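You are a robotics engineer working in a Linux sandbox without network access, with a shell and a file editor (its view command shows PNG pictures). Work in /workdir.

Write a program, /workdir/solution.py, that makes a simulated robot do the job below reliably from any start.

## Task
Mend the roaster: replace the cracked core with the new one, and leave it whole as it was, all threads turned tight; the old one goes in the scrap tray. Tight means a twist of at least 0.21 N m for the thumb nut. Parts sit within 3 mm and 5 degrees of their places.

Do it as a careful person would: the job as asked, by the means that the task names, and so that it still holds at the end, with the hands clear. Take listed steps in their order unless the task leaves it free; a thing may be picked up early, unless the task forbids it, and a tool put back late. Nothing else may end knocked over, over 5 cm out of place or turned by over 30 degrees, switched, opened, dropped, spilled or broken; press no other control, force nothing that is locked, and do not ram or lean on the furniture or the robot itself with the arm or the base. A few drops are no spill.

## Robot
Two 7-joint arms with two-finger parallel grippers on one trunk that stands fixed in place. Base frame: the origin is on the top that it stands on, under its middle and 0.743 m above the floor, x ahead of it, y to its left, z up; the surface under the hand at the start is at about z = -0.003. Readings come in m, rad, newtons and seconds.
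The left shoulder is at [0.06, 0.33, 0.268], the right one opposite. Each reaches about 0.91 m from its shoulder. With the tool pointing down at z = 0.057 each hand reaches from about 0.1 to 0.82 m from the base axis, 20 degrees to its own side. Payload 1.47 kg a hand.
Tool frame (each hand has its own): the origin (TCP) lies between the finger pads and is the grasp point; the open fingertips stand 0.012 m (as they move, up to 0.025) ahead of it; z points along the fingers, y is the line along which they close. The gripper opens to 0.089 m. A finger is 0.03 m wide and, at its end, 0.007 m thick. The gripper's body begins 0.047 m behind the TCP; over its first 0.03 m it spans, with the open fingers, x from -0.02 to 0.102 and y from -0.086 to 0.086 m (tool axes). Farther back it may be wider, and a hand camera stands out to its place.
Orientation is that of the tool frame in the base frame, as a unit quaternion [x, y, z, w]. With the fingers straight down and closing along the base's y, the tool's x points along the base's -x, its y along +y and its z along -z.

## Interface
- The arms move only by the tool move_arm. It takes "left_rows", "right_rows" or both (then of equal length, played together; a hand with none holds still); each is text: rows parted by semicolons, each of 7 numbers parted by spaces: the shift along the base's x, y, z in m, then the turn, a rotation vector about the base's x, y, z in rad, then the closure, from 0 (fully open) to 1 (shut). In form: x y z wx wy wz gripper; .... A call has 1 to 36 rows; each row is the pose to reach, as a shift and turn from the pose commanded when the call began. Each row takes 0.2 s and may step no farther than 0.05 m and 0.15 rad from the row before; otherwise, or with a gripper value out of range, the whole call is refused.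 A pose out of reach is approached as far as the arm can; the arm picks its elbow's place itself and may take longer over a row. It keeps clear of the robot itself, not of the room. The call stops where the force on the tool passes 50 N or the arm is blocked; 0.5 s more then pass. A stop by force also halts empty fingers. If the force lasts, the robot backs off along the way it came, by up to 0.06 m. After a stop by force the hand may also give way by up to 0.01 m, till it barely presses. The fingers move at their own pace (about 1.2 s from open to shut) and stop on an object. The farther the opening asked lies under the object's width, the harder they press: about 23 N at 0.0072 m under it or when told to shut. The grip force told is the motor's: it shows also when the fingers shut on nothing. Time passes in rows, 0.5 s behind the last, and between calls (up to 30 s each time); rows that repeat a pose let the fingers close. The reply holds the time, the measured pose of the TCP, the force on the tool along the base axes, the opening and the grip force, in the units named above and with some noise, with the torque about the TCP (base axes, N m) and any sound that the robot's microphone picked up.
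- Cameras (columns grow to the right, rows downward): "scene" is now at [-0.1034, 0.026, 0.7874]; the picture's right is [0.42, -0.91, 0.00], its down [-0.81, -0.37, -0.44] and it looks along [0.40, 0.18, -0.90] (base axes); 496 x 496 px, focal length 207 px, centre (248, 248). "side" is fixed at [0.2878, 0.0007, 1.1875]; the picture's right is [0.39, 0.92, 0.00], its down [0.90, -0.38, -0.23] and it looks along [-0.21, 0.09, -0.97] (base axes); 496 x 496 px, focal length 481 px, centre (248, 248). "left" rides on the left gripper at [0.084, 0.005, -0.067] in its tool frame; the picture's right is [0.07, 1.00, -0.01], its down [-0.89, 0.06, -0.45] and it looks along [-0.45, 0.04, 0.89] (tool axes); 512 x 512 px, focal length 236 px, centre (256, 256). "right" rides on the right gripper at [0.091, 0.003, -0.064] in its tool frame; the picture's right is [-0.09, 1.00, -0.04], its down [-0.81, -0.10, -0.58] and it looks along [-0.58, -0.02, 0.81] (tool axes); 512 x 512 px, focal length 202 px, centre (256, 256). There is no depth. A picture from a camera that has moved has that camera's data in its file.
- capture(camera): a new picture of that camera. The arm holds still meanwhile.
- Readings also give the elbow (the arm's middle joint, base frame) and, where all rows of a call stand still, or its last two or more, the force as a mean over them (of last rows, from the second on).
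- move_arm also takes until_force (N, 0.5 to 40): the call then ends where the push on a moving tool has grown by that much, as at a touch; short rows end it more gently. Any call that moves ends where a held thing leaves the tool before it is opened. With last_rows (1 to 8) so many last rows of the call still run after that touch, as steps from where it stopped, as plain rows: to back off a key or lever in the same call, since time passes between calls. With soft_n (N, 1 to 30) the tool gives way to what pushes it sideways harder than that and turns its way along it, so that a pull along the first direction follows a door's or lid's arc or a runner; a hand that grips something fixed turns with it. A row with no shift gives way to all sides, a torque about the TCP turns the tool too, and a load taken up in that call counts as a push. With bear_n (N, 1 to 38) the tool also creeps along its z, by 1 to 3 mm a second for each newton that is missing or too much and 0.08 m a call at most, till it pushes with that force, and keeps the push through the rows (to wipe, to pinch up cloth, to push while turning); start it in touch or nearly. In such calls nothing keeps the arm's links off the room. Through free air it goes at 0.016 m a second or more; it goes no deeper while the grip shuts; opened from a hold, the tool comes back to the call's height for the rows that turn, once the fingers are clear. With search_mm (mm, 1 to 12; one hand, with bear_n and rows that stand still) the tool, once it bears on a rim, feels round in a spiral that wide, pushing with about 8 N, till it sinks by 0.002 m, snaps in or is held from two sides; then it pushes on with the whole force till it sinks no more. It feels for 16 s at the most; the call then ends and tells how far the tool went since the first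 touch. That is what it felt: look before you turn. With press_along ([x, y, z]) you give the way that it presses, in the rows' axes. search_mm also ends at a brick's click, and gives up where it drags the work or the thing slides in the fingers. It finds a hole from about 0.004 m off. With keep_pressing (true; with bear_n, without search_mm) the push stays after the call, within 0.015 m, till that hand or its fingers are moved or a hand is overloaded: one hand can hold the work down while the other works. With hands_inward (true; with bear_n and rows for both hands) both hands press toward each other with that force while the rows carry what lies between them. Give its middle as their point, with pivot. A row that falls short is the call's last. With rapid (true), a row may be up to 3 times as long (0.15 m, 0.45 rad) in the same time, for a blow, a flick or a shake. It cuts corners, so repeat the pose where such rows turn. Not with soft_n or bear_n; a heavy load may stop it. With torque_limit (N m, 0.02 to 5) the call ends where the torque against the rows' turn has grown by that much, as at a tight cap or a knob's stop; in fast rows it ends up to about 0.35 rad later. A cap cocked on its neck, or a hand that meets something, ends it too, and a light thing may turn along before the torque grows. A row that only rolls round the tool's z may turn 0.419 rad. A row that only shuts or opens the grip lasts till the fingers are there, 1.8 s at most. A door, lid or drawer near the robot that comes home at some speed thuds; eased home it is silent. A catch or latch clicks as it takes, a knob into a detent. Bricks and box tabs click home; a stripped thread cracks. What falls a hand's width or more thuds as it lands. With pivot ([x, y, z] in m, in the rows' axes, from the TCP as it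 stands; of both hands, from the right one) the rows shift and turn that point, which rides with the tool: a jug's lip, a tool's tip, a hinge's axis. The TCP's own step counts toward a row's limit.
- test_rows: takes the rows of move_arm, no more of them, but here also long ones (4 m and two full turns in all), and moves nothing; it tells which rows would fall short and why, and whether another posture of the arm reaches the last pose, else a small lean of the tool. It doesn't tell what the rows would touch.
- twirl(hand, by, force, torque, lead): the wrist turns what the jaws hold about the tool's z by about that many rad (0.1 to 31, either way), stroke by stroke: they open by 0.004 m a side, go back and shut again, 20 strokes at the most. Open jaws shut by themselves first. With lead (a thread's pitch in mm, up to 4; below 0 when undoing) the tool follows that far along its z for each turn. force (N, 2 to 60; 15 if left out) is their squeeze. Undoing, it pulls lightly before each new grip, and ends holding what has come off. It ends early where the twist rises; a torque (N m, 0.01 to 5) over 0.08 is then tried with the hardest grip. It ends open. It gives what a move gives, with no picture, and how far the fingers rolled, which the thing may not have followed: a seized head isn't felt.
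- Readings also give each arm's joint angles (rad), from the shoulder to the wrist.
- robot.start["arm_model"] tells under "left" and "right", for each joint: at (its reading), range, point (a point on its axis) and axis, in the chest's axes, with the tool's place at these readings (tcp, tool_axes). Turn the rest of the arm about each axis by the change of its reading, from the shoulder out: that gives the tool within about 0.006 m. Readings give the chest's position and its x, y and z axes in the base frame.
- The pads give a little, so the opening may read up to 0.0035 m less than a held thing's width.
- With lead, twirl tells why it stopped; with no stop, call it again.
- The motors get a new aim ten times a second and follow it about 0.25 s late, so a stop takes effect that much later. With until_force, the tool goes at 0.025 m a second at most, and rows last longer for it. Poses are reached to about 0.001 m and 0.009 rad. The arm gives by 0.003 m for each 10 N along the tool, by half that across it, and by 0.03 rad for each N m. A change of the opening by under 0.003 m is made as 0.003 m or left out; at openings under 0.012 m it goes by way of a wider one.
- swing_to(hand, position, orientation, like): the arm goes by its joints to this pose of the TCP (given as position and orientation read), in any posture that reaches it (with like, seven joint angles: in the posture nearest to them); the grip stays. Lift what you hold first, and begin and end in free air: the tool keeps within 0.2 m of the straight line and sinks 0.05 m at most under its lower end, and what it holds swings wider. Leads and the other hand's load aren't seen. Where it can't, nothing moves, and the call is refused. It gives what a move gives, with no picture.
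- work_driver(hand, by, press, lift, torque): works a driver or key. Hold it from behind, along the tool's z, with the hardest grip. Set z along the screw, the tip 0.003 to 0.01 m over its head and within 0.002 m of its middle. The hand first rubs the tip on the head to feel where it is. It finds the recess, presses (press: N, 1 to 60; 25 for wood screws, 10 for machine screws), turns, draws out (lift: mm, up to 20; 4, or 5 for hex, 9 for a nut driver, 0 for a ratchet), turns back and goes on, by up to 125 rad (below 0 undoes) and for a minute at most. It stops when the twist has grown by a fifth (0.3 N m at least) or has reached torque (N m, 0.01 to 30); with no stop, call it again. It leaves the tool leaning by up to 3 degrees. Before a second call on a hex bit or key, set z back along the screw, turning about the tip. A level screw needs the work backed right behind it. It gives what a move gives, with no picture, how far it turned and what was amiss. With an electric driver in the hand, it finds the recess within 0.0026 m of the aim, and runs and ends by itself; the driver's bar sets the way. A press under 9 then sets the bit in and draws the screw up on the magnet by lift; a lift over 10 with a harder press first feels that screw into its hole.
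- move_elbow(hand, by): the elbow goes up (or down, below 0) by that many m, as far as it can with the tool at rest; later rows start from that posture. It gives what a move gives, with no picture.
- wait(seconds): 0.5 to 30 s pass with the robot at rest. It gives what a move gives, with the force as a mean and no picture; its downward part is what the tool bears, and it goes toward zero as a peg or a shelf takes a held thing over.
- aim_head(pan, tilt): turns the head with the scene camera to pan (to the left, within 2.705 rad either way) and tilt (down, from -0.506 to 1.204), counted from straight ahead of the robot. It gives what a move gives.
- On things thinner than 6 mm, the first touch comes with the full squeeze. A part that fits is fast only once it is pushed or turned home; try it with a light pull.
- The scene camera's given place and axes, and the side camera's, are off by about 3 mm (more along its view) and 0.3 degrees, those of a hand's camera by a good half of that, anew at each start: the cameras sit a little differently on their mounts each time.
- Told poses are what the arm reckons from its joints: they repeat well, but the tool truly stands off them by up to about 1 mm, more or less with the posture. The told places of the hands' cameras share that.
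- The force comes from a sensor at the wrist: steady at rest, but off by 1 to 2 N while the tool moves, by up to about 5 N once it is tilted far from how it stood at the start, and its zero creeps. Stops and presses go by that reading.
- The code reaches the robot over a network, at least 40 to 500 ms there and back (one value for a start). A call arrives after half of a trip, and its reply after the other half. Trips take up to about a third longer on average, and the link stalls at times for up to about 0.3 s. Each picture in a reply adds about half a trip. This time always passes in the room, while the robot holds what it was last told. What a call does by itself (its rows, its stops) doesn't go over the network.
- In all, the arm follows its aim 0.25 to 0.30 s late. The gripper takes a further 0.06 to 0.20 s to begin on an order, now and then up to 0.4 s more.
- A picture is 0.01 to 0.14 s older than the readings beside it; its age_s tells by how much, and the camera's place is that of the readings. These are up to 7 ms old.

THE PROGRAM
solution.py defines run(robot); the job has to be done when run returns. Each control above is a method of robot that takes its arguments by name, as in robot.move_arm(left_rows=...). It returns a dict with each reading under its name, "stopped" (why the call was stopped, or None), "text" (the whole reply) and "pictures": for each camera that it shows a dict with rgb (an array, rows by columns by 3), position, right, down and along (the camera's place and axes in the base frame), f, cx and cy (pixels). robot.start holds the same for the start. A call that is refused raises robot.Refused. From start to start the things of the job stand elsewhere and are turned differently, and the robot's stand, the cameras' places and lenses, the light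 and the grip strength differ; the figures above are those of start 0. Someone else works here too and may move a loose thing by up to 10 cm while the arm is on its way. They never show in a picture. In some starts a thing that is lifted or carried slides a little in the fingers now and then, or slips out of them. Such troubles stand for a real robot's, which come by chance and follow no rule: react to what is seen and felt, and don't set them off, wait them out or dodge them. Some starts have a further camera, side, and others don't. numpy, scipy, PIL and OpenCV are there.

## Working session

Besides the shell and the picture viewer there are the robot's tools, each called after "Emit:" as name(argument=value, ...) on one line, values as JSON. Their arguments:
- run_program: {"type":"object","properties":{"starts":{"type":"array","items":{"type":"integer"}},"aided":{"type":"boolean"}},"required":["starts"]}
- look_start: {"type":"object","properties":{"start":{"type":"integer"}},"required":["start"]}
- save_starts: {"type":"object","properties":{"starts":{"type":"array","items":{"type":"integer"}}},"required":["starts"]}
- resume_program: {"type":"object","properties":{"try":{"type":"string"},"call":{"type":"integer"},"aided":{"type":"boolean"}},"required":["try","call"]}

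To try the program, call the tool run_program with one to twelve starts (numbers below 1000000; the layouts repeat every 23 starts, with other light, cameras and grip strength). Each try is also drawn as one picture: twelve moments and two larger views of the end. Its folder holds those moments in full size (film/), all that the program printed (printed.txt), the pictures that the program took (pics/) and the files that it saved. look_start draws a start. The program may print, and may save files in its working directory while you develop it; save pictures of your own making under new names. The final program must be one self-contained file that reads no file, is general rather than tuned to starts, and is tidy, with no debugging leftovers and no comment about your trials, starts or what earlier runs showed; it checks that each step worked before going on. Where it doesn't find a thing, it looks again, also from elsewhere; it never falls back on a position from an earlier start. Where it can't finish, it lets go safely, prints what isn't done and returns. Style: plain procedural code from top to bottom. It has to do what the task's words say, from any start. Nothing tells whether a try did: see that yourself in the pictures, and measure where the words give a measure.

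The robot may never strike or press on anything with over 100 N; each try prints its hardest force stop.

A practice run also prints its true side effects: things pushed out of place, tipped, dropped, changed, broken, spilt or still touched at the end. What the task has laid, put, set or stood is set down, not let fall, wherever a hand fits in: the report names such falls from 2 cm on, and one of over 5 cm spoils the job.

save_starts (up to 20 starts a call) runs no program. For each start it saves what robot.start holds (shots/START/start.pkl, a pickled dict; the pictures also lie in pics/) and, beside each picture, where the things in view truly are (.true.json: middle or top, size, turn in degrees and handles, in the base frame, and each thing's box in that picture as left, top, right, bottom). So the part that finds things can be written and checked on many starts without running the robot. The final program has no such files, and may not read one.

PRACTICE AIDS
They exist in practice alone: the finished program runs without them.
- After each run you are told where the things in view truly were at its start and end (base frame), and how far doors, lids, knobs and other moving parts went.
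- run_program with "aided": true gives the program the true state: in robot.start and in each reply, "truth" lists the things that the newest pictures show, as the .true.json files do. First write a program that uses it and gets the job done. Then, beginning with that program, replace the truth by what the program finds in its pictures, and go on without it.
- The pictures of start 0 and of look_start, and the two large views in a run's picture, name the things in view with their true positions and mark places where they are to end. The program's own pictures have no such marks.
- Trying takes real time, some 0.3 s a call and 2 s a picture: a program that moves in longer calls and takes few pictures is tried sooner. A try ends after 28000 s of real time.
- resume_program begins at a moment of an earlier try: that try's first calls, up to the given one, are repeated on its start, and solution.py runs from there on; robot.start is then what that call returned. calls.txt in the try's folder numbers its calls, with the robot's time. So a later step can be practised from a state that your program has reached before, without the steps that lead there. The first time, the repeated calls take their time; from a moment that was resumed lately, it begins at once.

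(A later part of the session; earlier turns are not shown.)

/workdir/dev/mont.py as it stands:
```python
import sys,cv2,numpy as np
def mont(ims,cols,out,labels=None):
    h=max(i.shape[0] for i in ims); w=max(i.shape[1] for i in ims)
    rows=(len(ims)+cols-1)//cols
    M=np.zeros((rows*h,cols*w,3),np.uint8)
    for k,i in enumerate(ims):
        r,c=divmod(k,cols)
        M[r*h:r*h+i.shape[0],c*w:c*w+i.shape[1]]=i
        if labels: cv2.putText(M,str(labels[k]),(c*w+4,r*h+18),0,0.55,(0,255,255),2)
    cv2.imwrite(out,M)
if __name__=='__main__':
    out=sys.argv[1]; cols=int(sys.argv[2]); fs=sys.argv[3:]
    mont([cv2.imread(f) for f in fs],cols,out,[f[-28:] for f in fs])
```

View /tmp/a.png

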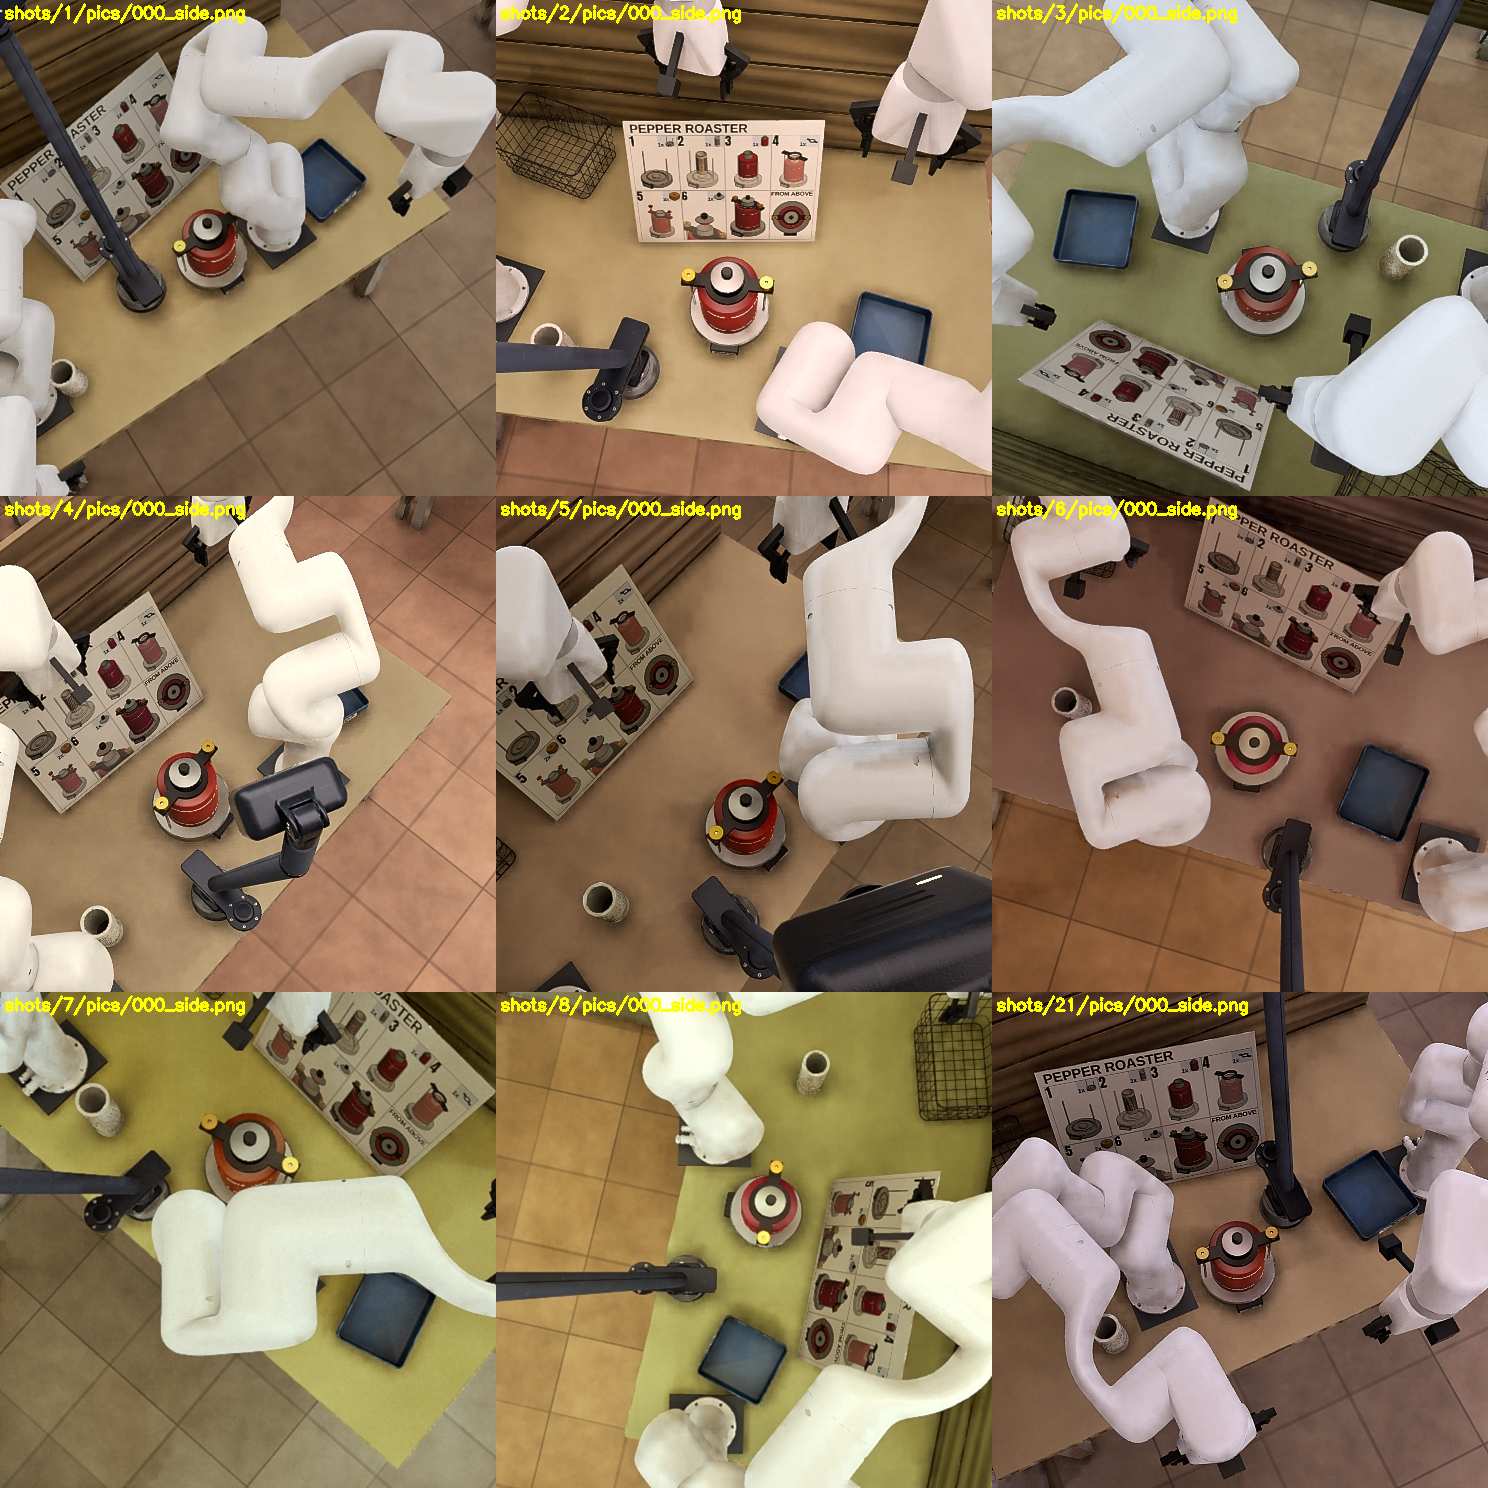

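View /tmp/b.png

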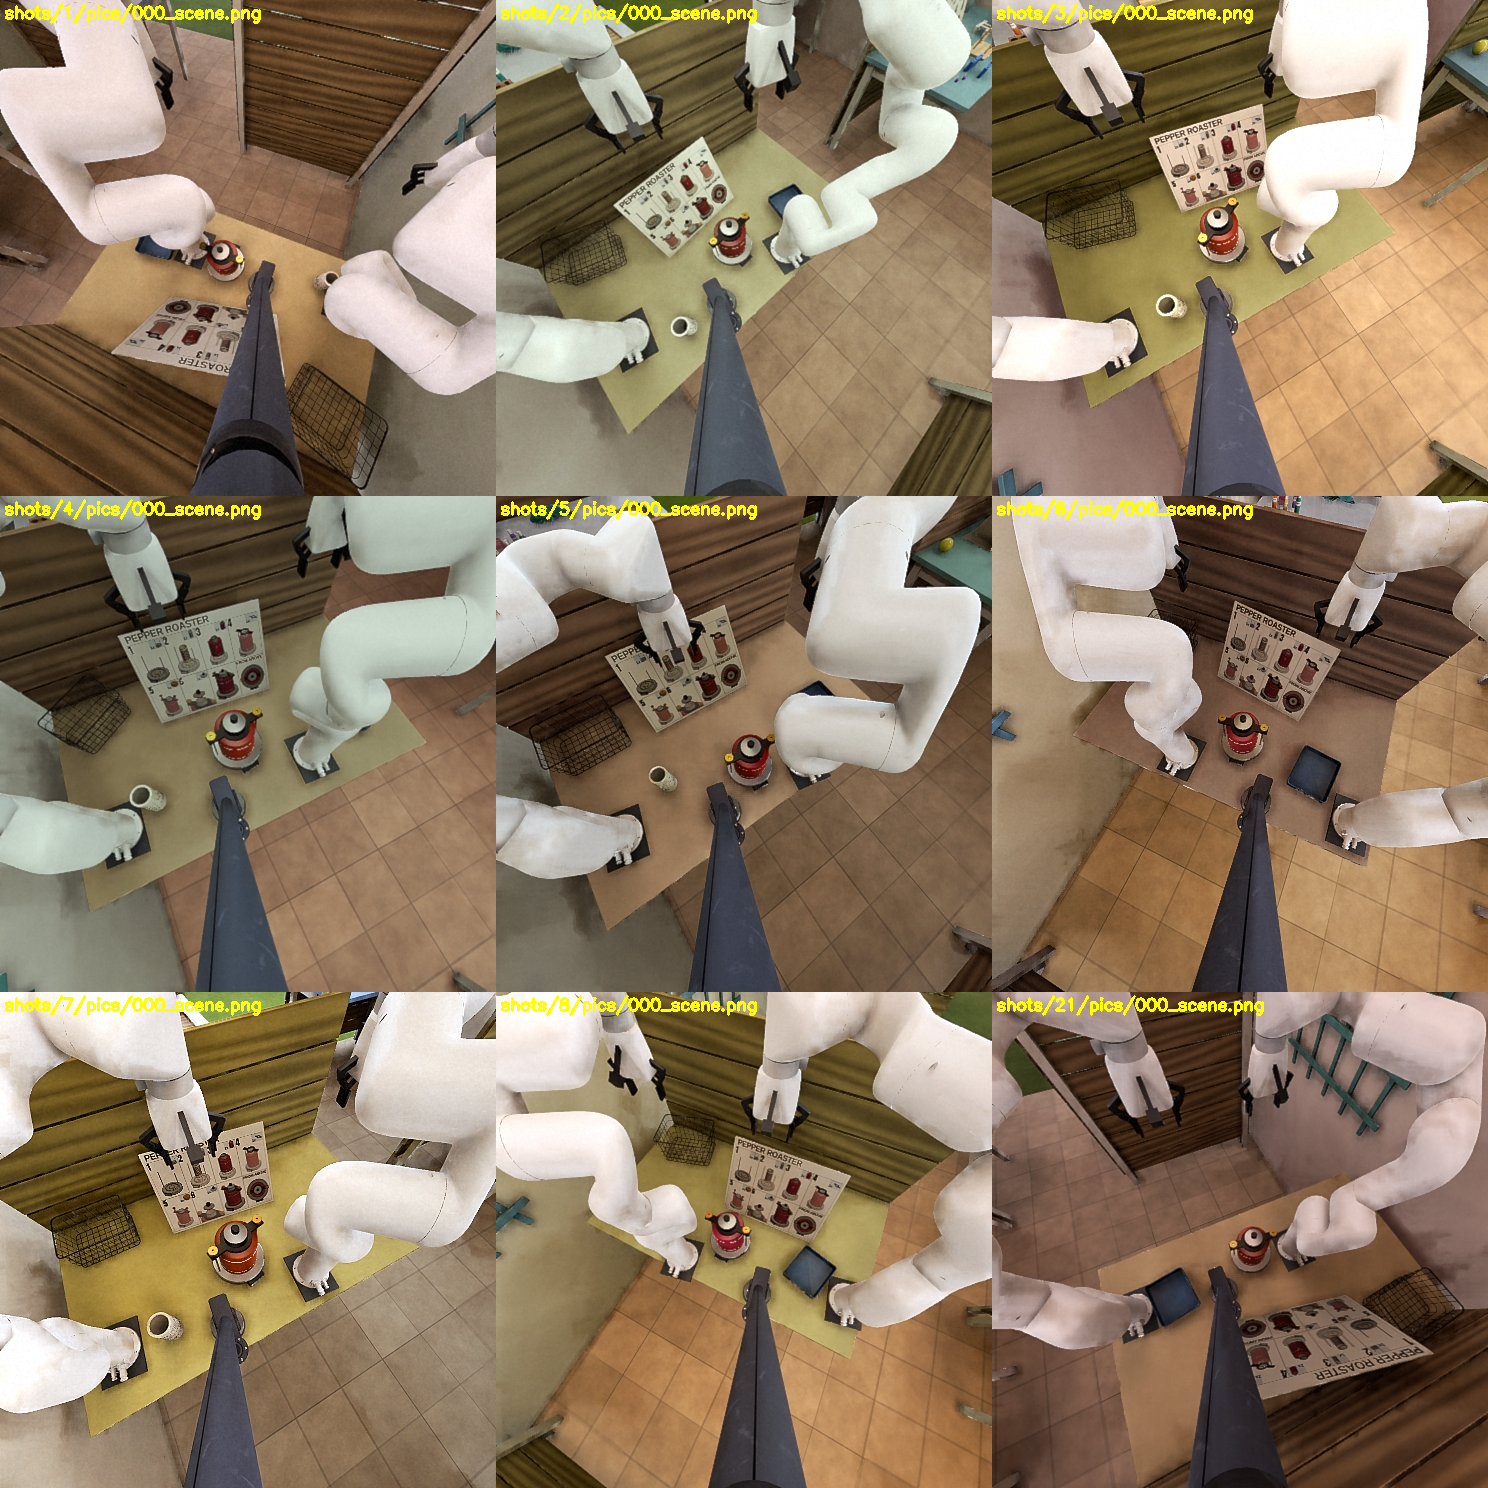

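View /tmp/c.png

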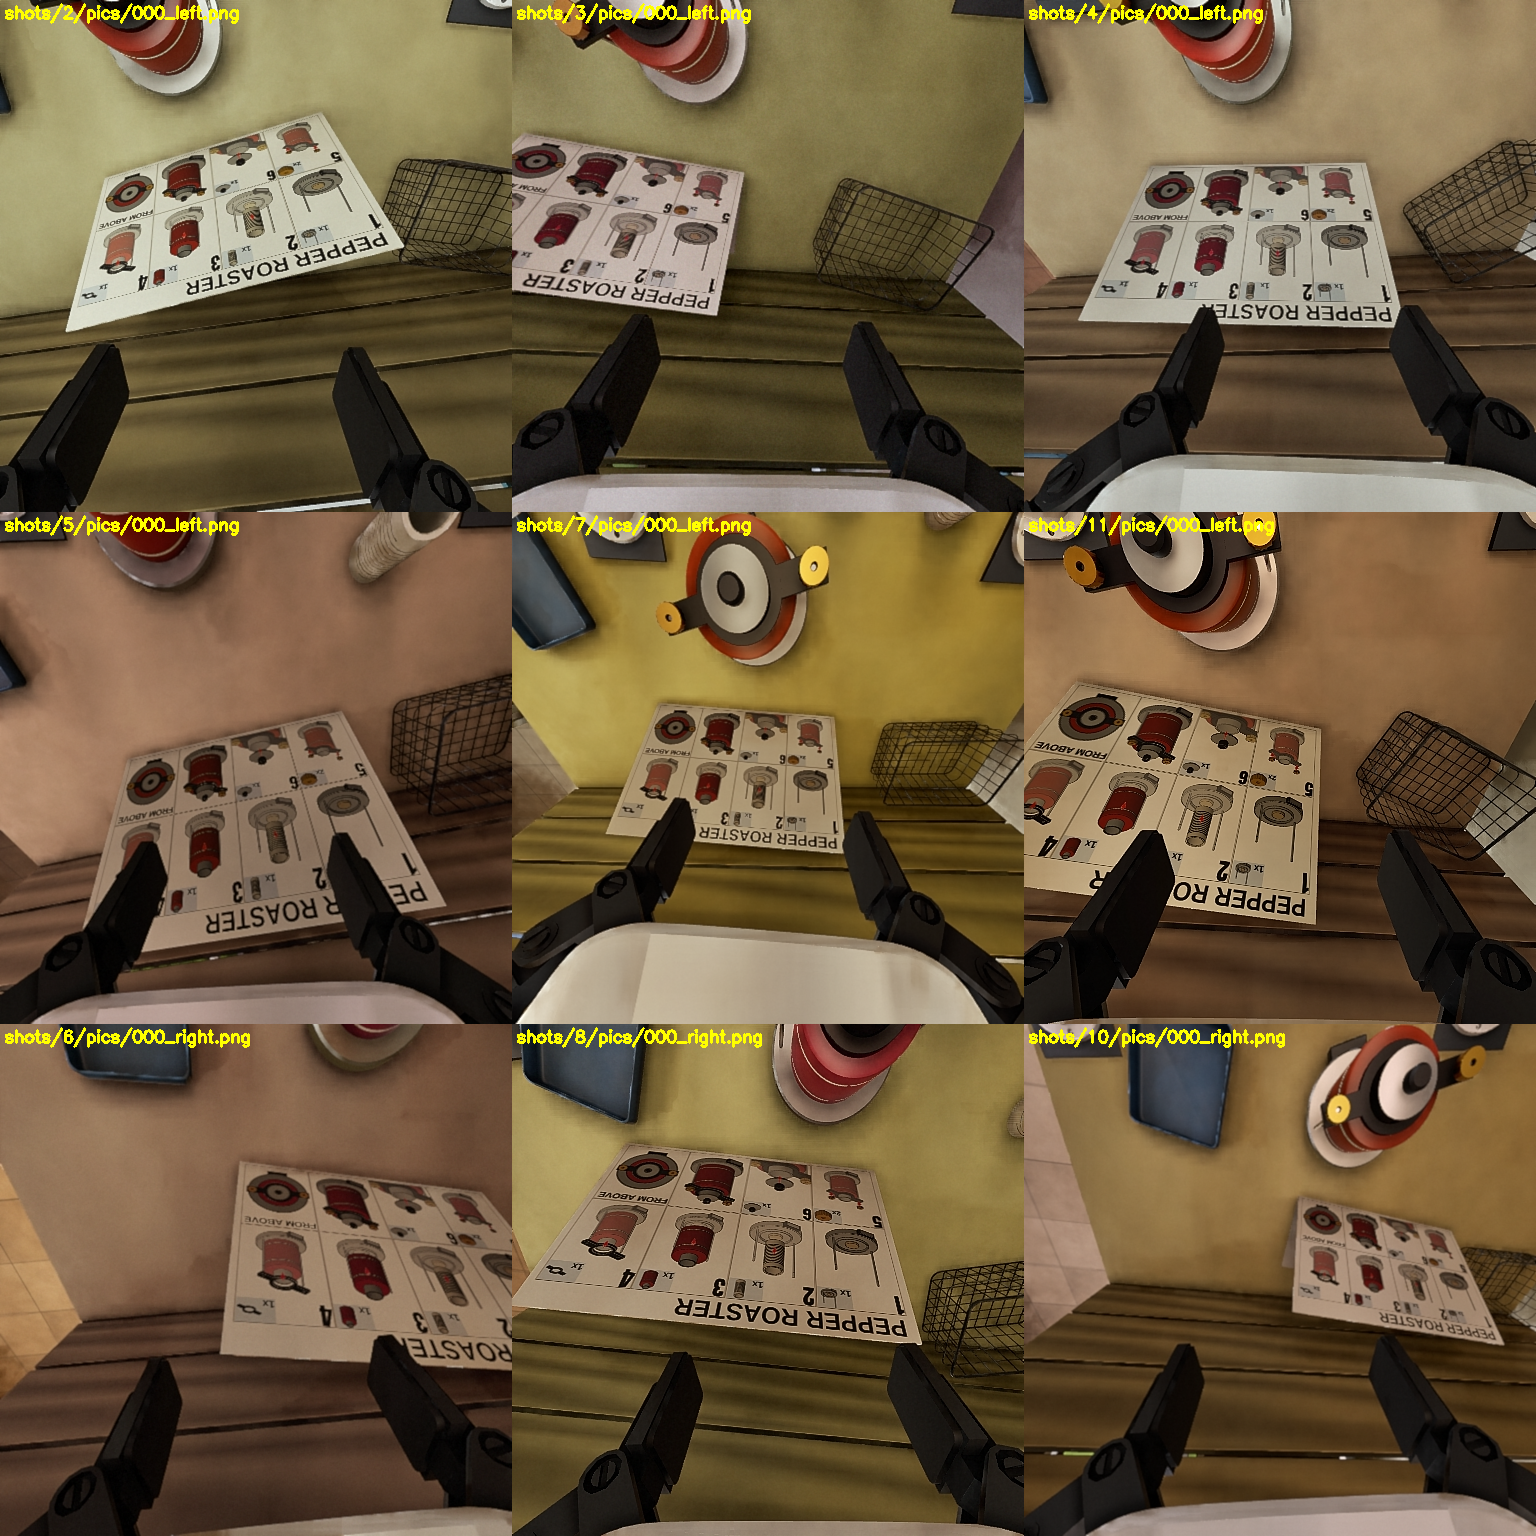

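```bash
cd /workdir; cat > dev/lib0.py <<'E'
import numpy as np, cv2, pickle, os, time
from scipy.spatial.transform import Rotation as Rot
S = {}
def down(yaw):
    return Rot.from_euler('z', yaw) * Rot.from_quat([0, 1, 0, 0])
def begin(robot):
    S['r'] = robot; S['last'] = robot.start
    for h in ('left', 'right'):
        S[h] = dict(p=np.array(robot.start[h + '_position']), R=Rot.from_quat(robot.start[h + '_orientation']), g=0.0 if robot.start[h+'_grip_force']<1 else 1.0)
        if robot.start[h+'_grip_force']<1: S[h]['g']=float(np.clip(1-robot.start[h+'_finger_gap']/0.0887,0,1))
def sync(h, r):
    S['last'] = r
    S[h]['p'] = np.array(r[h + '_position']); S[h]['R'] = Rot.from_quat(r[h + '_orientation'])
def show(h, r, tag=''):
    extra = {k: v for k, v in r.items() if not k.startswith(('left_', 'right_', 'chest', 'head')) and k not in ('text', 'pictures', 'truth', 't', 'stopped')}
    print(tag, 't', r['t'], h, r[h + '_position'], 'F', r[h + '_wrist_force'], 'M', r[h + '_moment'], 'gap', r[h + '_finger_gap'], r[h + '_grip_force'], 'q', r[h+'_joint angles'], r['stopped'], extra, list(r['pictures']))
def move(h, p=None, R=None, g=None, step=0.045, hold=0, tag='', **kw):
    c = S[h]
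    p = c['p'] if p is None else np.array(p, float); R = c['R'] if R is None else R; g = c['g'] if g is None else g
    d = p - c['p']; w = (R * c['R'].inv()).as_rotvec()
    n = max(1, int(np.ceil(np.linalg.norm(d) / step)), int(np.ceil(np.linalg.norm(w) / 0.14)))
    n = min(n, 36 - hold)
    rows = [np.r_[d * (i + 1) / n, w * (i + 1) / n, g] for i in range(n)]
    rows += [rows[-1]] * hold
    r = S['r'].move_arm(**{h + '_rows': ';'.join(' '.join('%.5f' % v for v in x) for x in rows)}, **kw)
    c['g'] = g; S['last'] = r
    if r['stopped'] or kw or np.linalg.norm(np.array(r[h+'_position'])-p)>0.004: sync(h, r)
    else: c['p'] = p; c['R'] = R
    show(h, r, tag)
    return r
def clo(gap): return float(np.clip(1 - gap / 0.0887, 0, 1))
def snap(cam, name):
    r = S['r'].capture(camera=cam)
    pickle.dump(r, open(name + '.pkl', 'wb'))
    S['last']=r
    return r
def truth(r, name):
    return [t for t in r['truth'] if t['name'] == name]
def cam_in_tool(h):
    st = S['r'].start; pc = st['pictures'][h] if h in st['pictures'] else None
    if pc is None:
        st = S['r'].capture(camera=h); pc = st['pictures'][h]
    R = Rot.from_quat(st[h + '_orientation']).inv()
    return R.apply(pc['position'] - np.array(st[h + '_position'])), R.apply(pc['along'])
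def view_pose(h, target, R, dist):
    cp, ca = cam_in_tool(h)
    return np.array(target) - R.apply(cp + ca * dist)
E
cat > dev/e1.py <<'E'
def run(robot):
    begin(robot)
    print(os.getcwd(), [a for a in dir(robot) if not a.startswith('_')])
    print(robot.start['truth'])
    h='left'
    lf=truth(robot.start,'leaflet')[0]; c=np.array(truth(robot.start,'roaster lid')[0]['centre'])
    yaw=np.radians(lf['yaw']+90)
    R=Rot.from_euler('z',yaw)*Rot.from_euler('y',-0.75)*down(0)
    for k,dy in enumerate((0.1,-0.07)):
        p=np.array(lf['centre'])+Rot.from_euler('z',yaw).apply([-0.04,dy,0.19])
        r=move(h,p,Rot.from_euler('z',yaw)*Rot.from_euler('y',-0.3)*down(0))
        print(r['text'])
        snap(h,'leaf%d'%k)
    move(h,[c[0]+0.07,c[1],0.33],down(0)); snap(h,'top0')
    move(h,[c[0]+0.06,c[1],0.25],down(0)); snap(h,'top1')
    move(h,[c[0]+0.0,c[1],0.25],down(0)); r=snap(h,'top2')
    print(r['text'])
    move(h,[c[0]+0.0,c[1]+0.1,0.3],down(-1.57)); snap(h,'s0')
    move(h,[c[0]+0.0,c[1]+0.13,0.2],Rot.from_euler('x',-0.6)*down(-1.57)); snap(h,'s1')
    move(h,[c[0]+0.0,c[1]+0.13,0.24],Rot.from_euler('x',-1.2)*down(-1.57)); snap(h,'s2')
    print(robot.test_rows(left_rows='0 0 0.1 0 0 0 0; 0 -0.9 0.1 0 0 0 0'))
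E
cat dev/lib0.py dev/e1.py > solution.py
```

```text
(no output)
```

Emit:
run_program(starts=[2], aided=true)

```text
start 2: the program ran to its end; ended at 19 s after 17 calls; force stops 0; side effects: none; picture: runs/003_start2/film.png
truly, at the start (base frame, m): roaster base middle [0.173, -0.145, 0.084], turned -78.0 degrees; new core middle [-0.011, 0.139, 0.056], turned -69.0 degrees; roaster jacket middle [0.179, -0.144, 0.103], turned -78.0 degrees; clamp yoke middle [0.179, -0.144, 0.155], turned -78.0 degrees; roaster lid middle [0.179, -0.144, 0.19], turned -78.0 degrees; thumb nut middle [0.164, -0.075, 0.168], turned -78.0 degrees; thumb nut middle [0.194, -0.212, 0.168], turned -78.0 degrees; scrap tray top [0.215, -0.467, 0.001], turned -89.0 degrees; leaflet middle [0.413, -0.057, 0.119], turned -71.0 degrees
truly, at the end (base frame, m): roaster base middle [0.173, -0.145, 0.084], turned -78.0 degrees; new core middle [-0.011, 0.139, 0.056], turned -69.0 degrees; roaster jacket middle [0.179, -0.144, 0.103], turned -78.0 degrees; clamp yoke middle [0.179, -0.144, 0.155], turned -78.0 degrees; roaster lid middle [0.179, -0.144, 0.19], turned -78.0 degrees; thumb nut middle [0.164, -0.075, 0.168], turned -78.0 degrees; thumb nut middle [0.194, -0.212, 0.168], turned -78.0 degrees; scrap tray top [0.215, -0.467, 0.001], turned -89.0 degrees; leaflet middle [0.413, -0.057, 0.119], turned -71.0 degrees
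he tool's z of": [0.349, -6.283]} []
 t 16.7 left [0.1789, -0.0141, 0.1997] F [0.2, 0.0, 0.3] M [0.03, 0.04, -0.03] gap 0.0888 0.0 q [1.995, -1.03, -1.007, 2.862, -1.059, 0.606, -2.861] None {"left joints allow a turn about the tool's z of": [0.349, -6.283]} []
 t 18.3 left [0.1791, -0.0149, 0.2036] F [0.7, 0.0, 0.1] M [0.01, 0.09, -0.07] gap 0.0888 0.0 q [1.97, -1.058, -1.031, 2.889, -1.129, 0.555, -2.845] stopped in row 3 (left hand): the arm was blocked (upper arm on something outside); the commanded pose is now the measured one {"left joints allow a turn about the tool's z of": [0.349, -6.283], 'the left upper arm leant on something, up to 56 N': '', 'hardest press of base, trunk or arm so far': '45 N', 'stops so far': 1, 'stopped in row 3 (left hand)': 'the arm was blocked (upper arm on something outside); the commanded pose is now the measured one'} []
{'stopped': None, 'text': 'left hand would fall short: row 2 (row 2: joint 1 at its end (1 is at the shoulder); short by 0.65 m and 0.0 rad; no clear posture reaches the last pose from here)', 'left hand would fall short': 'row 2 (row 2: joint 1 at its end (1 is at the shoulder); short by 0.65 m and 0.0 rad; no clear posture reaches the last pose from here)', 'truth': [{'name': 'roaster base', 'centre': [0.173, -0.145, 0.084], 'size': [0.163, 0.175, 0.175], 'yaw': -78.0, 'tilt': 0, 'foot_top_z': [-0.004, 0.171]}, {'name': 'new core', 'centre': [-0.011, 0.139, 0.056], 'size': [0.057, 0.057, 0.119], 'yaw': -69.0, 'tilt': 0, 'foot_top_z': [-0.004, 0.115]}, {'name': 'roaster jacket', 'centre': [0.179, -0.144, 0.103], 'size': [0.114, 0.114, 0.156], 'yaw': -78.0, 'tilt': 0, 'foot_top_z': [0.025, 0.18]}, {'name': 'clamp yoke', 'centre': [0.179, -0.144, 0.155], 'size': [0.169, 0.083, 0.01], 'yaw': -78.0, 'tilt': 0, 'foot_top_z':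 [0.15, 0.16]}, {'name': 'roaster lid', 'centre': [0.179, -0.144, 0.19], 'size': [0.059, 0.059, 0.035], 'yaw': -78.0, 'tilt': 0, 'foot_top_z': [0.173, 0.208]}, {'name': 'thumb nut', 'centre': [0.164, -0.075, 0.168], 'size': [0.026, 0.026, 0.015], 'yaw': -78.0, 'tilt': 0, 'foot_top_z': [0.16, 0.175]}, {'name': 'thumb nut', 'centre': [0.194, -0.212, 0.168], 'size': [0.026, 0.026, 0.015], 'yaw': -78.0, 'tilt': 0, 'foot_top_z': [0.16, 0.175]}, {'name': 'scrap tray', 'top': [0.215, -0.467, 0.001], 'size': [0.139, 0.16], 'yaw': -89.0}, {'name': 'leaflet', 'centre': [0.413, -0.057, 0.119], 'size': [0.389, 0.178, 0.246], 'yaw': -71.0, 'tilt': 0, 'foot_top_z': [-0.004, 0.242]}], 'pictures': {}}
```

```bash
cd /workdir; ls -R runs/003_start2 | head -70; cut -c1-600 runs/003_start2/printed.txt; cat runs/003_start2/calls.txt | cut -c1-200
```

```text
runs/003_start2:
calls.txt
film
film.png
leaf0.pkl
leaf1.pkl
pics
printed.txt
s0.pkl
s1.pkl
s2.pkl
solution.py
top0.pkl
top1.pkl
top2.pkl

runs/003_start2/film:
00_0s.png
01_0s.png
02_7s.png
03_7s.png
04_7s.png
05_7s.png
06_14s.png
07_14s.png
08_14s.png
09_14s.png
10_19s.png
11_19s.png

runs/003_start2/pics:
000_left.json
000_left.png
000_right.json
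000_right.png
000_scene.json
000_scene.png
000_side.json
000_side.png
002_left.json
002_left.png
004_left.json
004_left.png
007_left.json
007_left.png
009_left.json
009_left.png
011_left.json
011_left.png
014_left.json
014_left.png
016_left.json
016_left.png
018_left.json
018_left.png
/workdir/runs/003_start2 ['Refused', 'start']
[{'name': 'roaster base', 'centre': [0.173, -0.145, 0.084], 'size': [0.163, 0.175, 0.175], 'yaw': -78.0, 'tilt': 0, 'foot_top_z': [-0.004, 0.171]}, {'name': 'new core', 'centre': [-0.011, 0.139, 0.056], 'size': [0.057, 0.057, 0.119], 'yaw': -69.0, 'tilt': 0, 'foot_top_z': [-0.004, 0.115]}, {'name': 'roaster jacket', 'centre': [0.179, -0.144, 0.103], 'size': [0.114, 0.114, 0.156], 'yaw': -78.0, 'tilt': 0, 'foot_top_z': [0.025, 0.18]}, {'name': 'clamp yoke', 'centre': [0.179, -0.144, 0.155], 'size': [0.169, 0.083, 0.01], 'yaw': -78.0, 'tilt': 0, 'foot_top_z': [0.15, 0.16]}, {'name': 'roaster lid
 t 1.6 left [0.3426, 0.0243, 0.3087] F [-0.1, -0.3, -0.3] M [0.04, -0.03, 0.01] gap 0.0888 0.0 q [0.728, -0.302, 0.215, 2.155, -0.237, 1.196, -1.798] None {"left joints allow a turn about the tool's z of": [1.222, -5.585]} []
t: 1.6
left_position: [0.3426, 0.0243, 0.3087]
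left_orientation: [-0.163, 0.975, 0.023, 0.147]
left_wrist_force: [-0.1, -0.3, -0.3]
left_moment: [0.04, -0.03, 0.01]
left_finger_gap: 0.0888
left_grip_force: 0.0
left_joint angles: [0.728, -0.302, 0.215, 2.155, -0.237, 1.196, -1.798]
left_elbow: [0.0241, 0.3471, 0.563]
right_position: [0.3392, -0.3573, 0.4318]
right_orientation: [0.001, 1.0, 0.0, 0.0]
right_wrist_force: [0.0, 0.0, -0.1]
right_moment: [0.01, 0.0, 0.0]
right_finger_gap: 0.0888
right_grip_force: 0.1
right_joint angles: [1.318, -0.963, -0.614, 1.92, -0.553, 2.019, -2.468]
right_elbow: [0.0352, -0.547, 0.4699]
left joints allow a turn about the tool's z of: [1.222, -5.585]
chest position: [0.0, 0.0002, 0.2681]
chest axes: [[1.0, 0.0, 0.0], [0.0, 1.0, 0.0], [0.0, 0.0, 1.0]]
head pan, tilt: [-0.538, 1.201]
 t 4.4 left [0.3981, -0.1359, 0.309] F [0.1, 0.0, -0.2] M [-0.01, 0.0, 0.0] gap 0.0888 0.0 q [0.798, 0.297, 0.319, 1.484, -0.401, 1.353, -1.628] None {"left joints allow a turn about the tool's z of": [1.396, -4.712]} []
t: 4.4
left_position: [0.3981, -0.1359, 0.309]
left_orientation: [-0.162, 0.975, 0.025, 0.148]
left_wrist_force: [0.1, 0.0, -0.2]
left_moment: [-0.01, 0.0, 0.0]
left_finger_gap: 0.0888
left_grip_force: 0.0
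left_joint angles: [0.798, 0.297, 0.319, 1.484, -0.401, 1.353, -1.628]
left_elbow: [0.1411, 0.2231, 0.534]
right_position: [0.3392, -0.3574, 0.4318]
right_orientation: [0.002, 1.0, 0.0, 0.0]
right_wrist_force: [-0.1, 0.2, -0.2]
right_moment: [-0.03, -0.01, 0.0]
right_finger_gap: 0.0888
right_grip_force: 0.0
right_joint angles: [1.318, -0.963, -0.614, 1.92, -0.555, 2.019, -2.468]
right_elbow: [0.0352, -0.547, 0.4699]
left joints allow a turn about the tool's z of: [1.396, -4.712]
chest position: [0.0, 0.0002, 0.2681]
chest axes: [[1.0, 0.0, 0.0], [0.0, 1.0, 0.0], [0.0, 0.0, 1.0]]
head pan, tilt: [-0.538, 1.201]
 t 7.3 left [0.2489, -0.1436, 0.3304] F [0.1, -0.1, -0.1] M [0.02, 0.01, 0.0] gap 0.0888 0.0 q [0.775, 0.12, 0.452, 1.616, -0.058, 1.419, -1.908] None {"left joints allow a turn about the tool's z of": [1.047, -4.887]} []
 t 8.9 left [0.2384, -0.1443, 0.2495] F [0.1, 0.1, 0.2] M [-0.01, 0.04, -0.01] gap 0.0888 0.1 q [0.775, 0.124, 0.463, 1.845, -0.063, 1.189, -1.885] None {"left joints allow a turn about the tool's z of": [1.222, -4.887]} []
 t 10.6 left [0.1791, -0.144, 0.2499] F [0.2, -0.2, 0.0] M [0.04, 0.03, -0.01] gap 0.0888 0.1 q [0.824, 0.056, 0.515, 1.92, -0.033, 1.171, -1.791] None {"left joints allow a turn about the tool's z of": [1.222, -4.712]} []
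taken
 t 14.3 left [0.1798, -0.0442, 0.2997] F [0.1, 0.0, 0.0] M [0.01, 0.01, 0.0] gap 0.0888 0.1 q [2.419, -0.555, -0.918, 2.114, -0.443, 1.405, -3.056] None {"left joints allow a turn about the tool's z of": [0.349, -6.283]} []
 t 16.7 left [0.1789, -0.0141, 0.1997] F [0.2, 0.0, 0.3] M [0.03, 0.04, -0.03] gap 0.0888 0.0 q [1.995, -1.03, -1.007, 2.862, -1.059, 0.606, -2.861] None {"left joints allow a turn about the tool's z of": [0.349, -6.283]} []
 t 18.3 left [0.1791, -0.0149, 0.2036] F [0.7, 0.0, 0.1] M [0.01, 0.09, -0.07] gap 0.0888 0.0 q [1.97, -1.058, -1.031, 2.889, -1.129, 0.555, -2.845] stopped in row 3 (left hand): the arm was blocked (upper arm on something outside); the commanded pose is now the measured one {"left joints allow a turn about the tool's z of": [0.349, -6.283], 'the left upper arm leant on something, up to 56 N': '', 'hardest press of base, trunk or arm so far': '45 N', 'stops so far': 1, 'stopped in row 3 (left hand)': 'the arm was blocked (upper arm on something outside); the commanded pose is now the measured 
{'stopped': None, 'text': 'left hand would fall short: row 2 (row 2: joint 1 at its end (1 is at the shoulder); short by 0.65 m and 0.0 rad; no clear posture reaches the last pose from here)', 'left hand would fall short': 'row 2 (row 2: joint 1 at its end (1 is at the shoulder); short by 0.65 m and 0.0 rad; no clear posture reaches the last pose from here)', 'truth': [{'name': 'roaster base', 'centre': [0.173, -0.145, 0.084], 'size': [0.163, 0.175, 0.175], 'yaw': -78.0, 'tilt': 0, 'foot_top_z': [-0.004, 0.171]}, {'name': 'new core', 'centre': [-0.011, 0.139, 0.056], 'size': [0.057, 0.057, 0.1
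1 1.6 s move_arm
2 1.8 s capture
3 4.4 s move_arm
4 4.7 s capture
5 7.3 s move_arm
6 7.6 s capture
7 8.9 s move_arm
8 9.2 s capture
9 10.6 s move_arm
10 10.8 s capture
11 14.3 s move_arm
12 14.6 s capture
13 16.7 s move_arm
14 17.0 s capture
15 18.3 s move_arm
16 18.6 s capture
17 18.9 s test_rows
```

View /workdir/runs/003_start2/film.png

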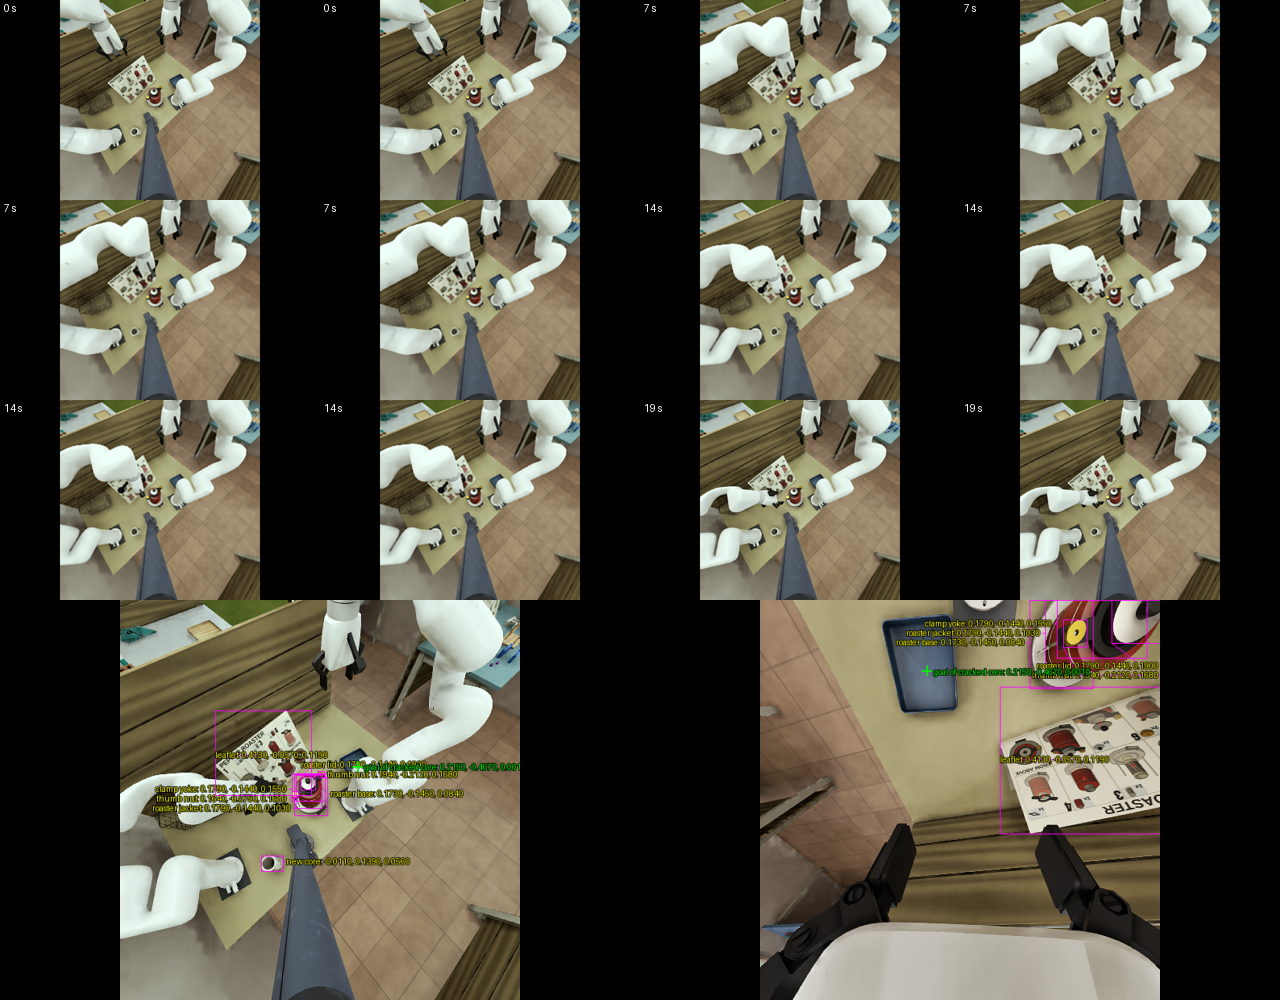

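```bash
cd /workdir; cat > /tmp/t.py <<'E'
import sys; sys.path.insert(0,'dev')
from mont import *
d='runs/003_start2/pics/'
ims=[cv2.resize(cv2.imread(d+f'{k:03d}_left.png')[::-1,::-1],None,fx=2,fy=2,interpolation=cv2.INTER_CUBIC) for k in (2,4)]
mont(ims,2,'/tmp/a.png')
ims=[cv2.resize(cv2.imread(d+f'{k:03d}_left.png'),None,fx=1.3,fy=1.3,interpolation=cv2.INTER_CUBIC) for k in (7,9,11,14,16,18)]
mont(ims,3,'/tmp/b.png')
E
python3 /tmp/t.py
```

```text
(no output)
```

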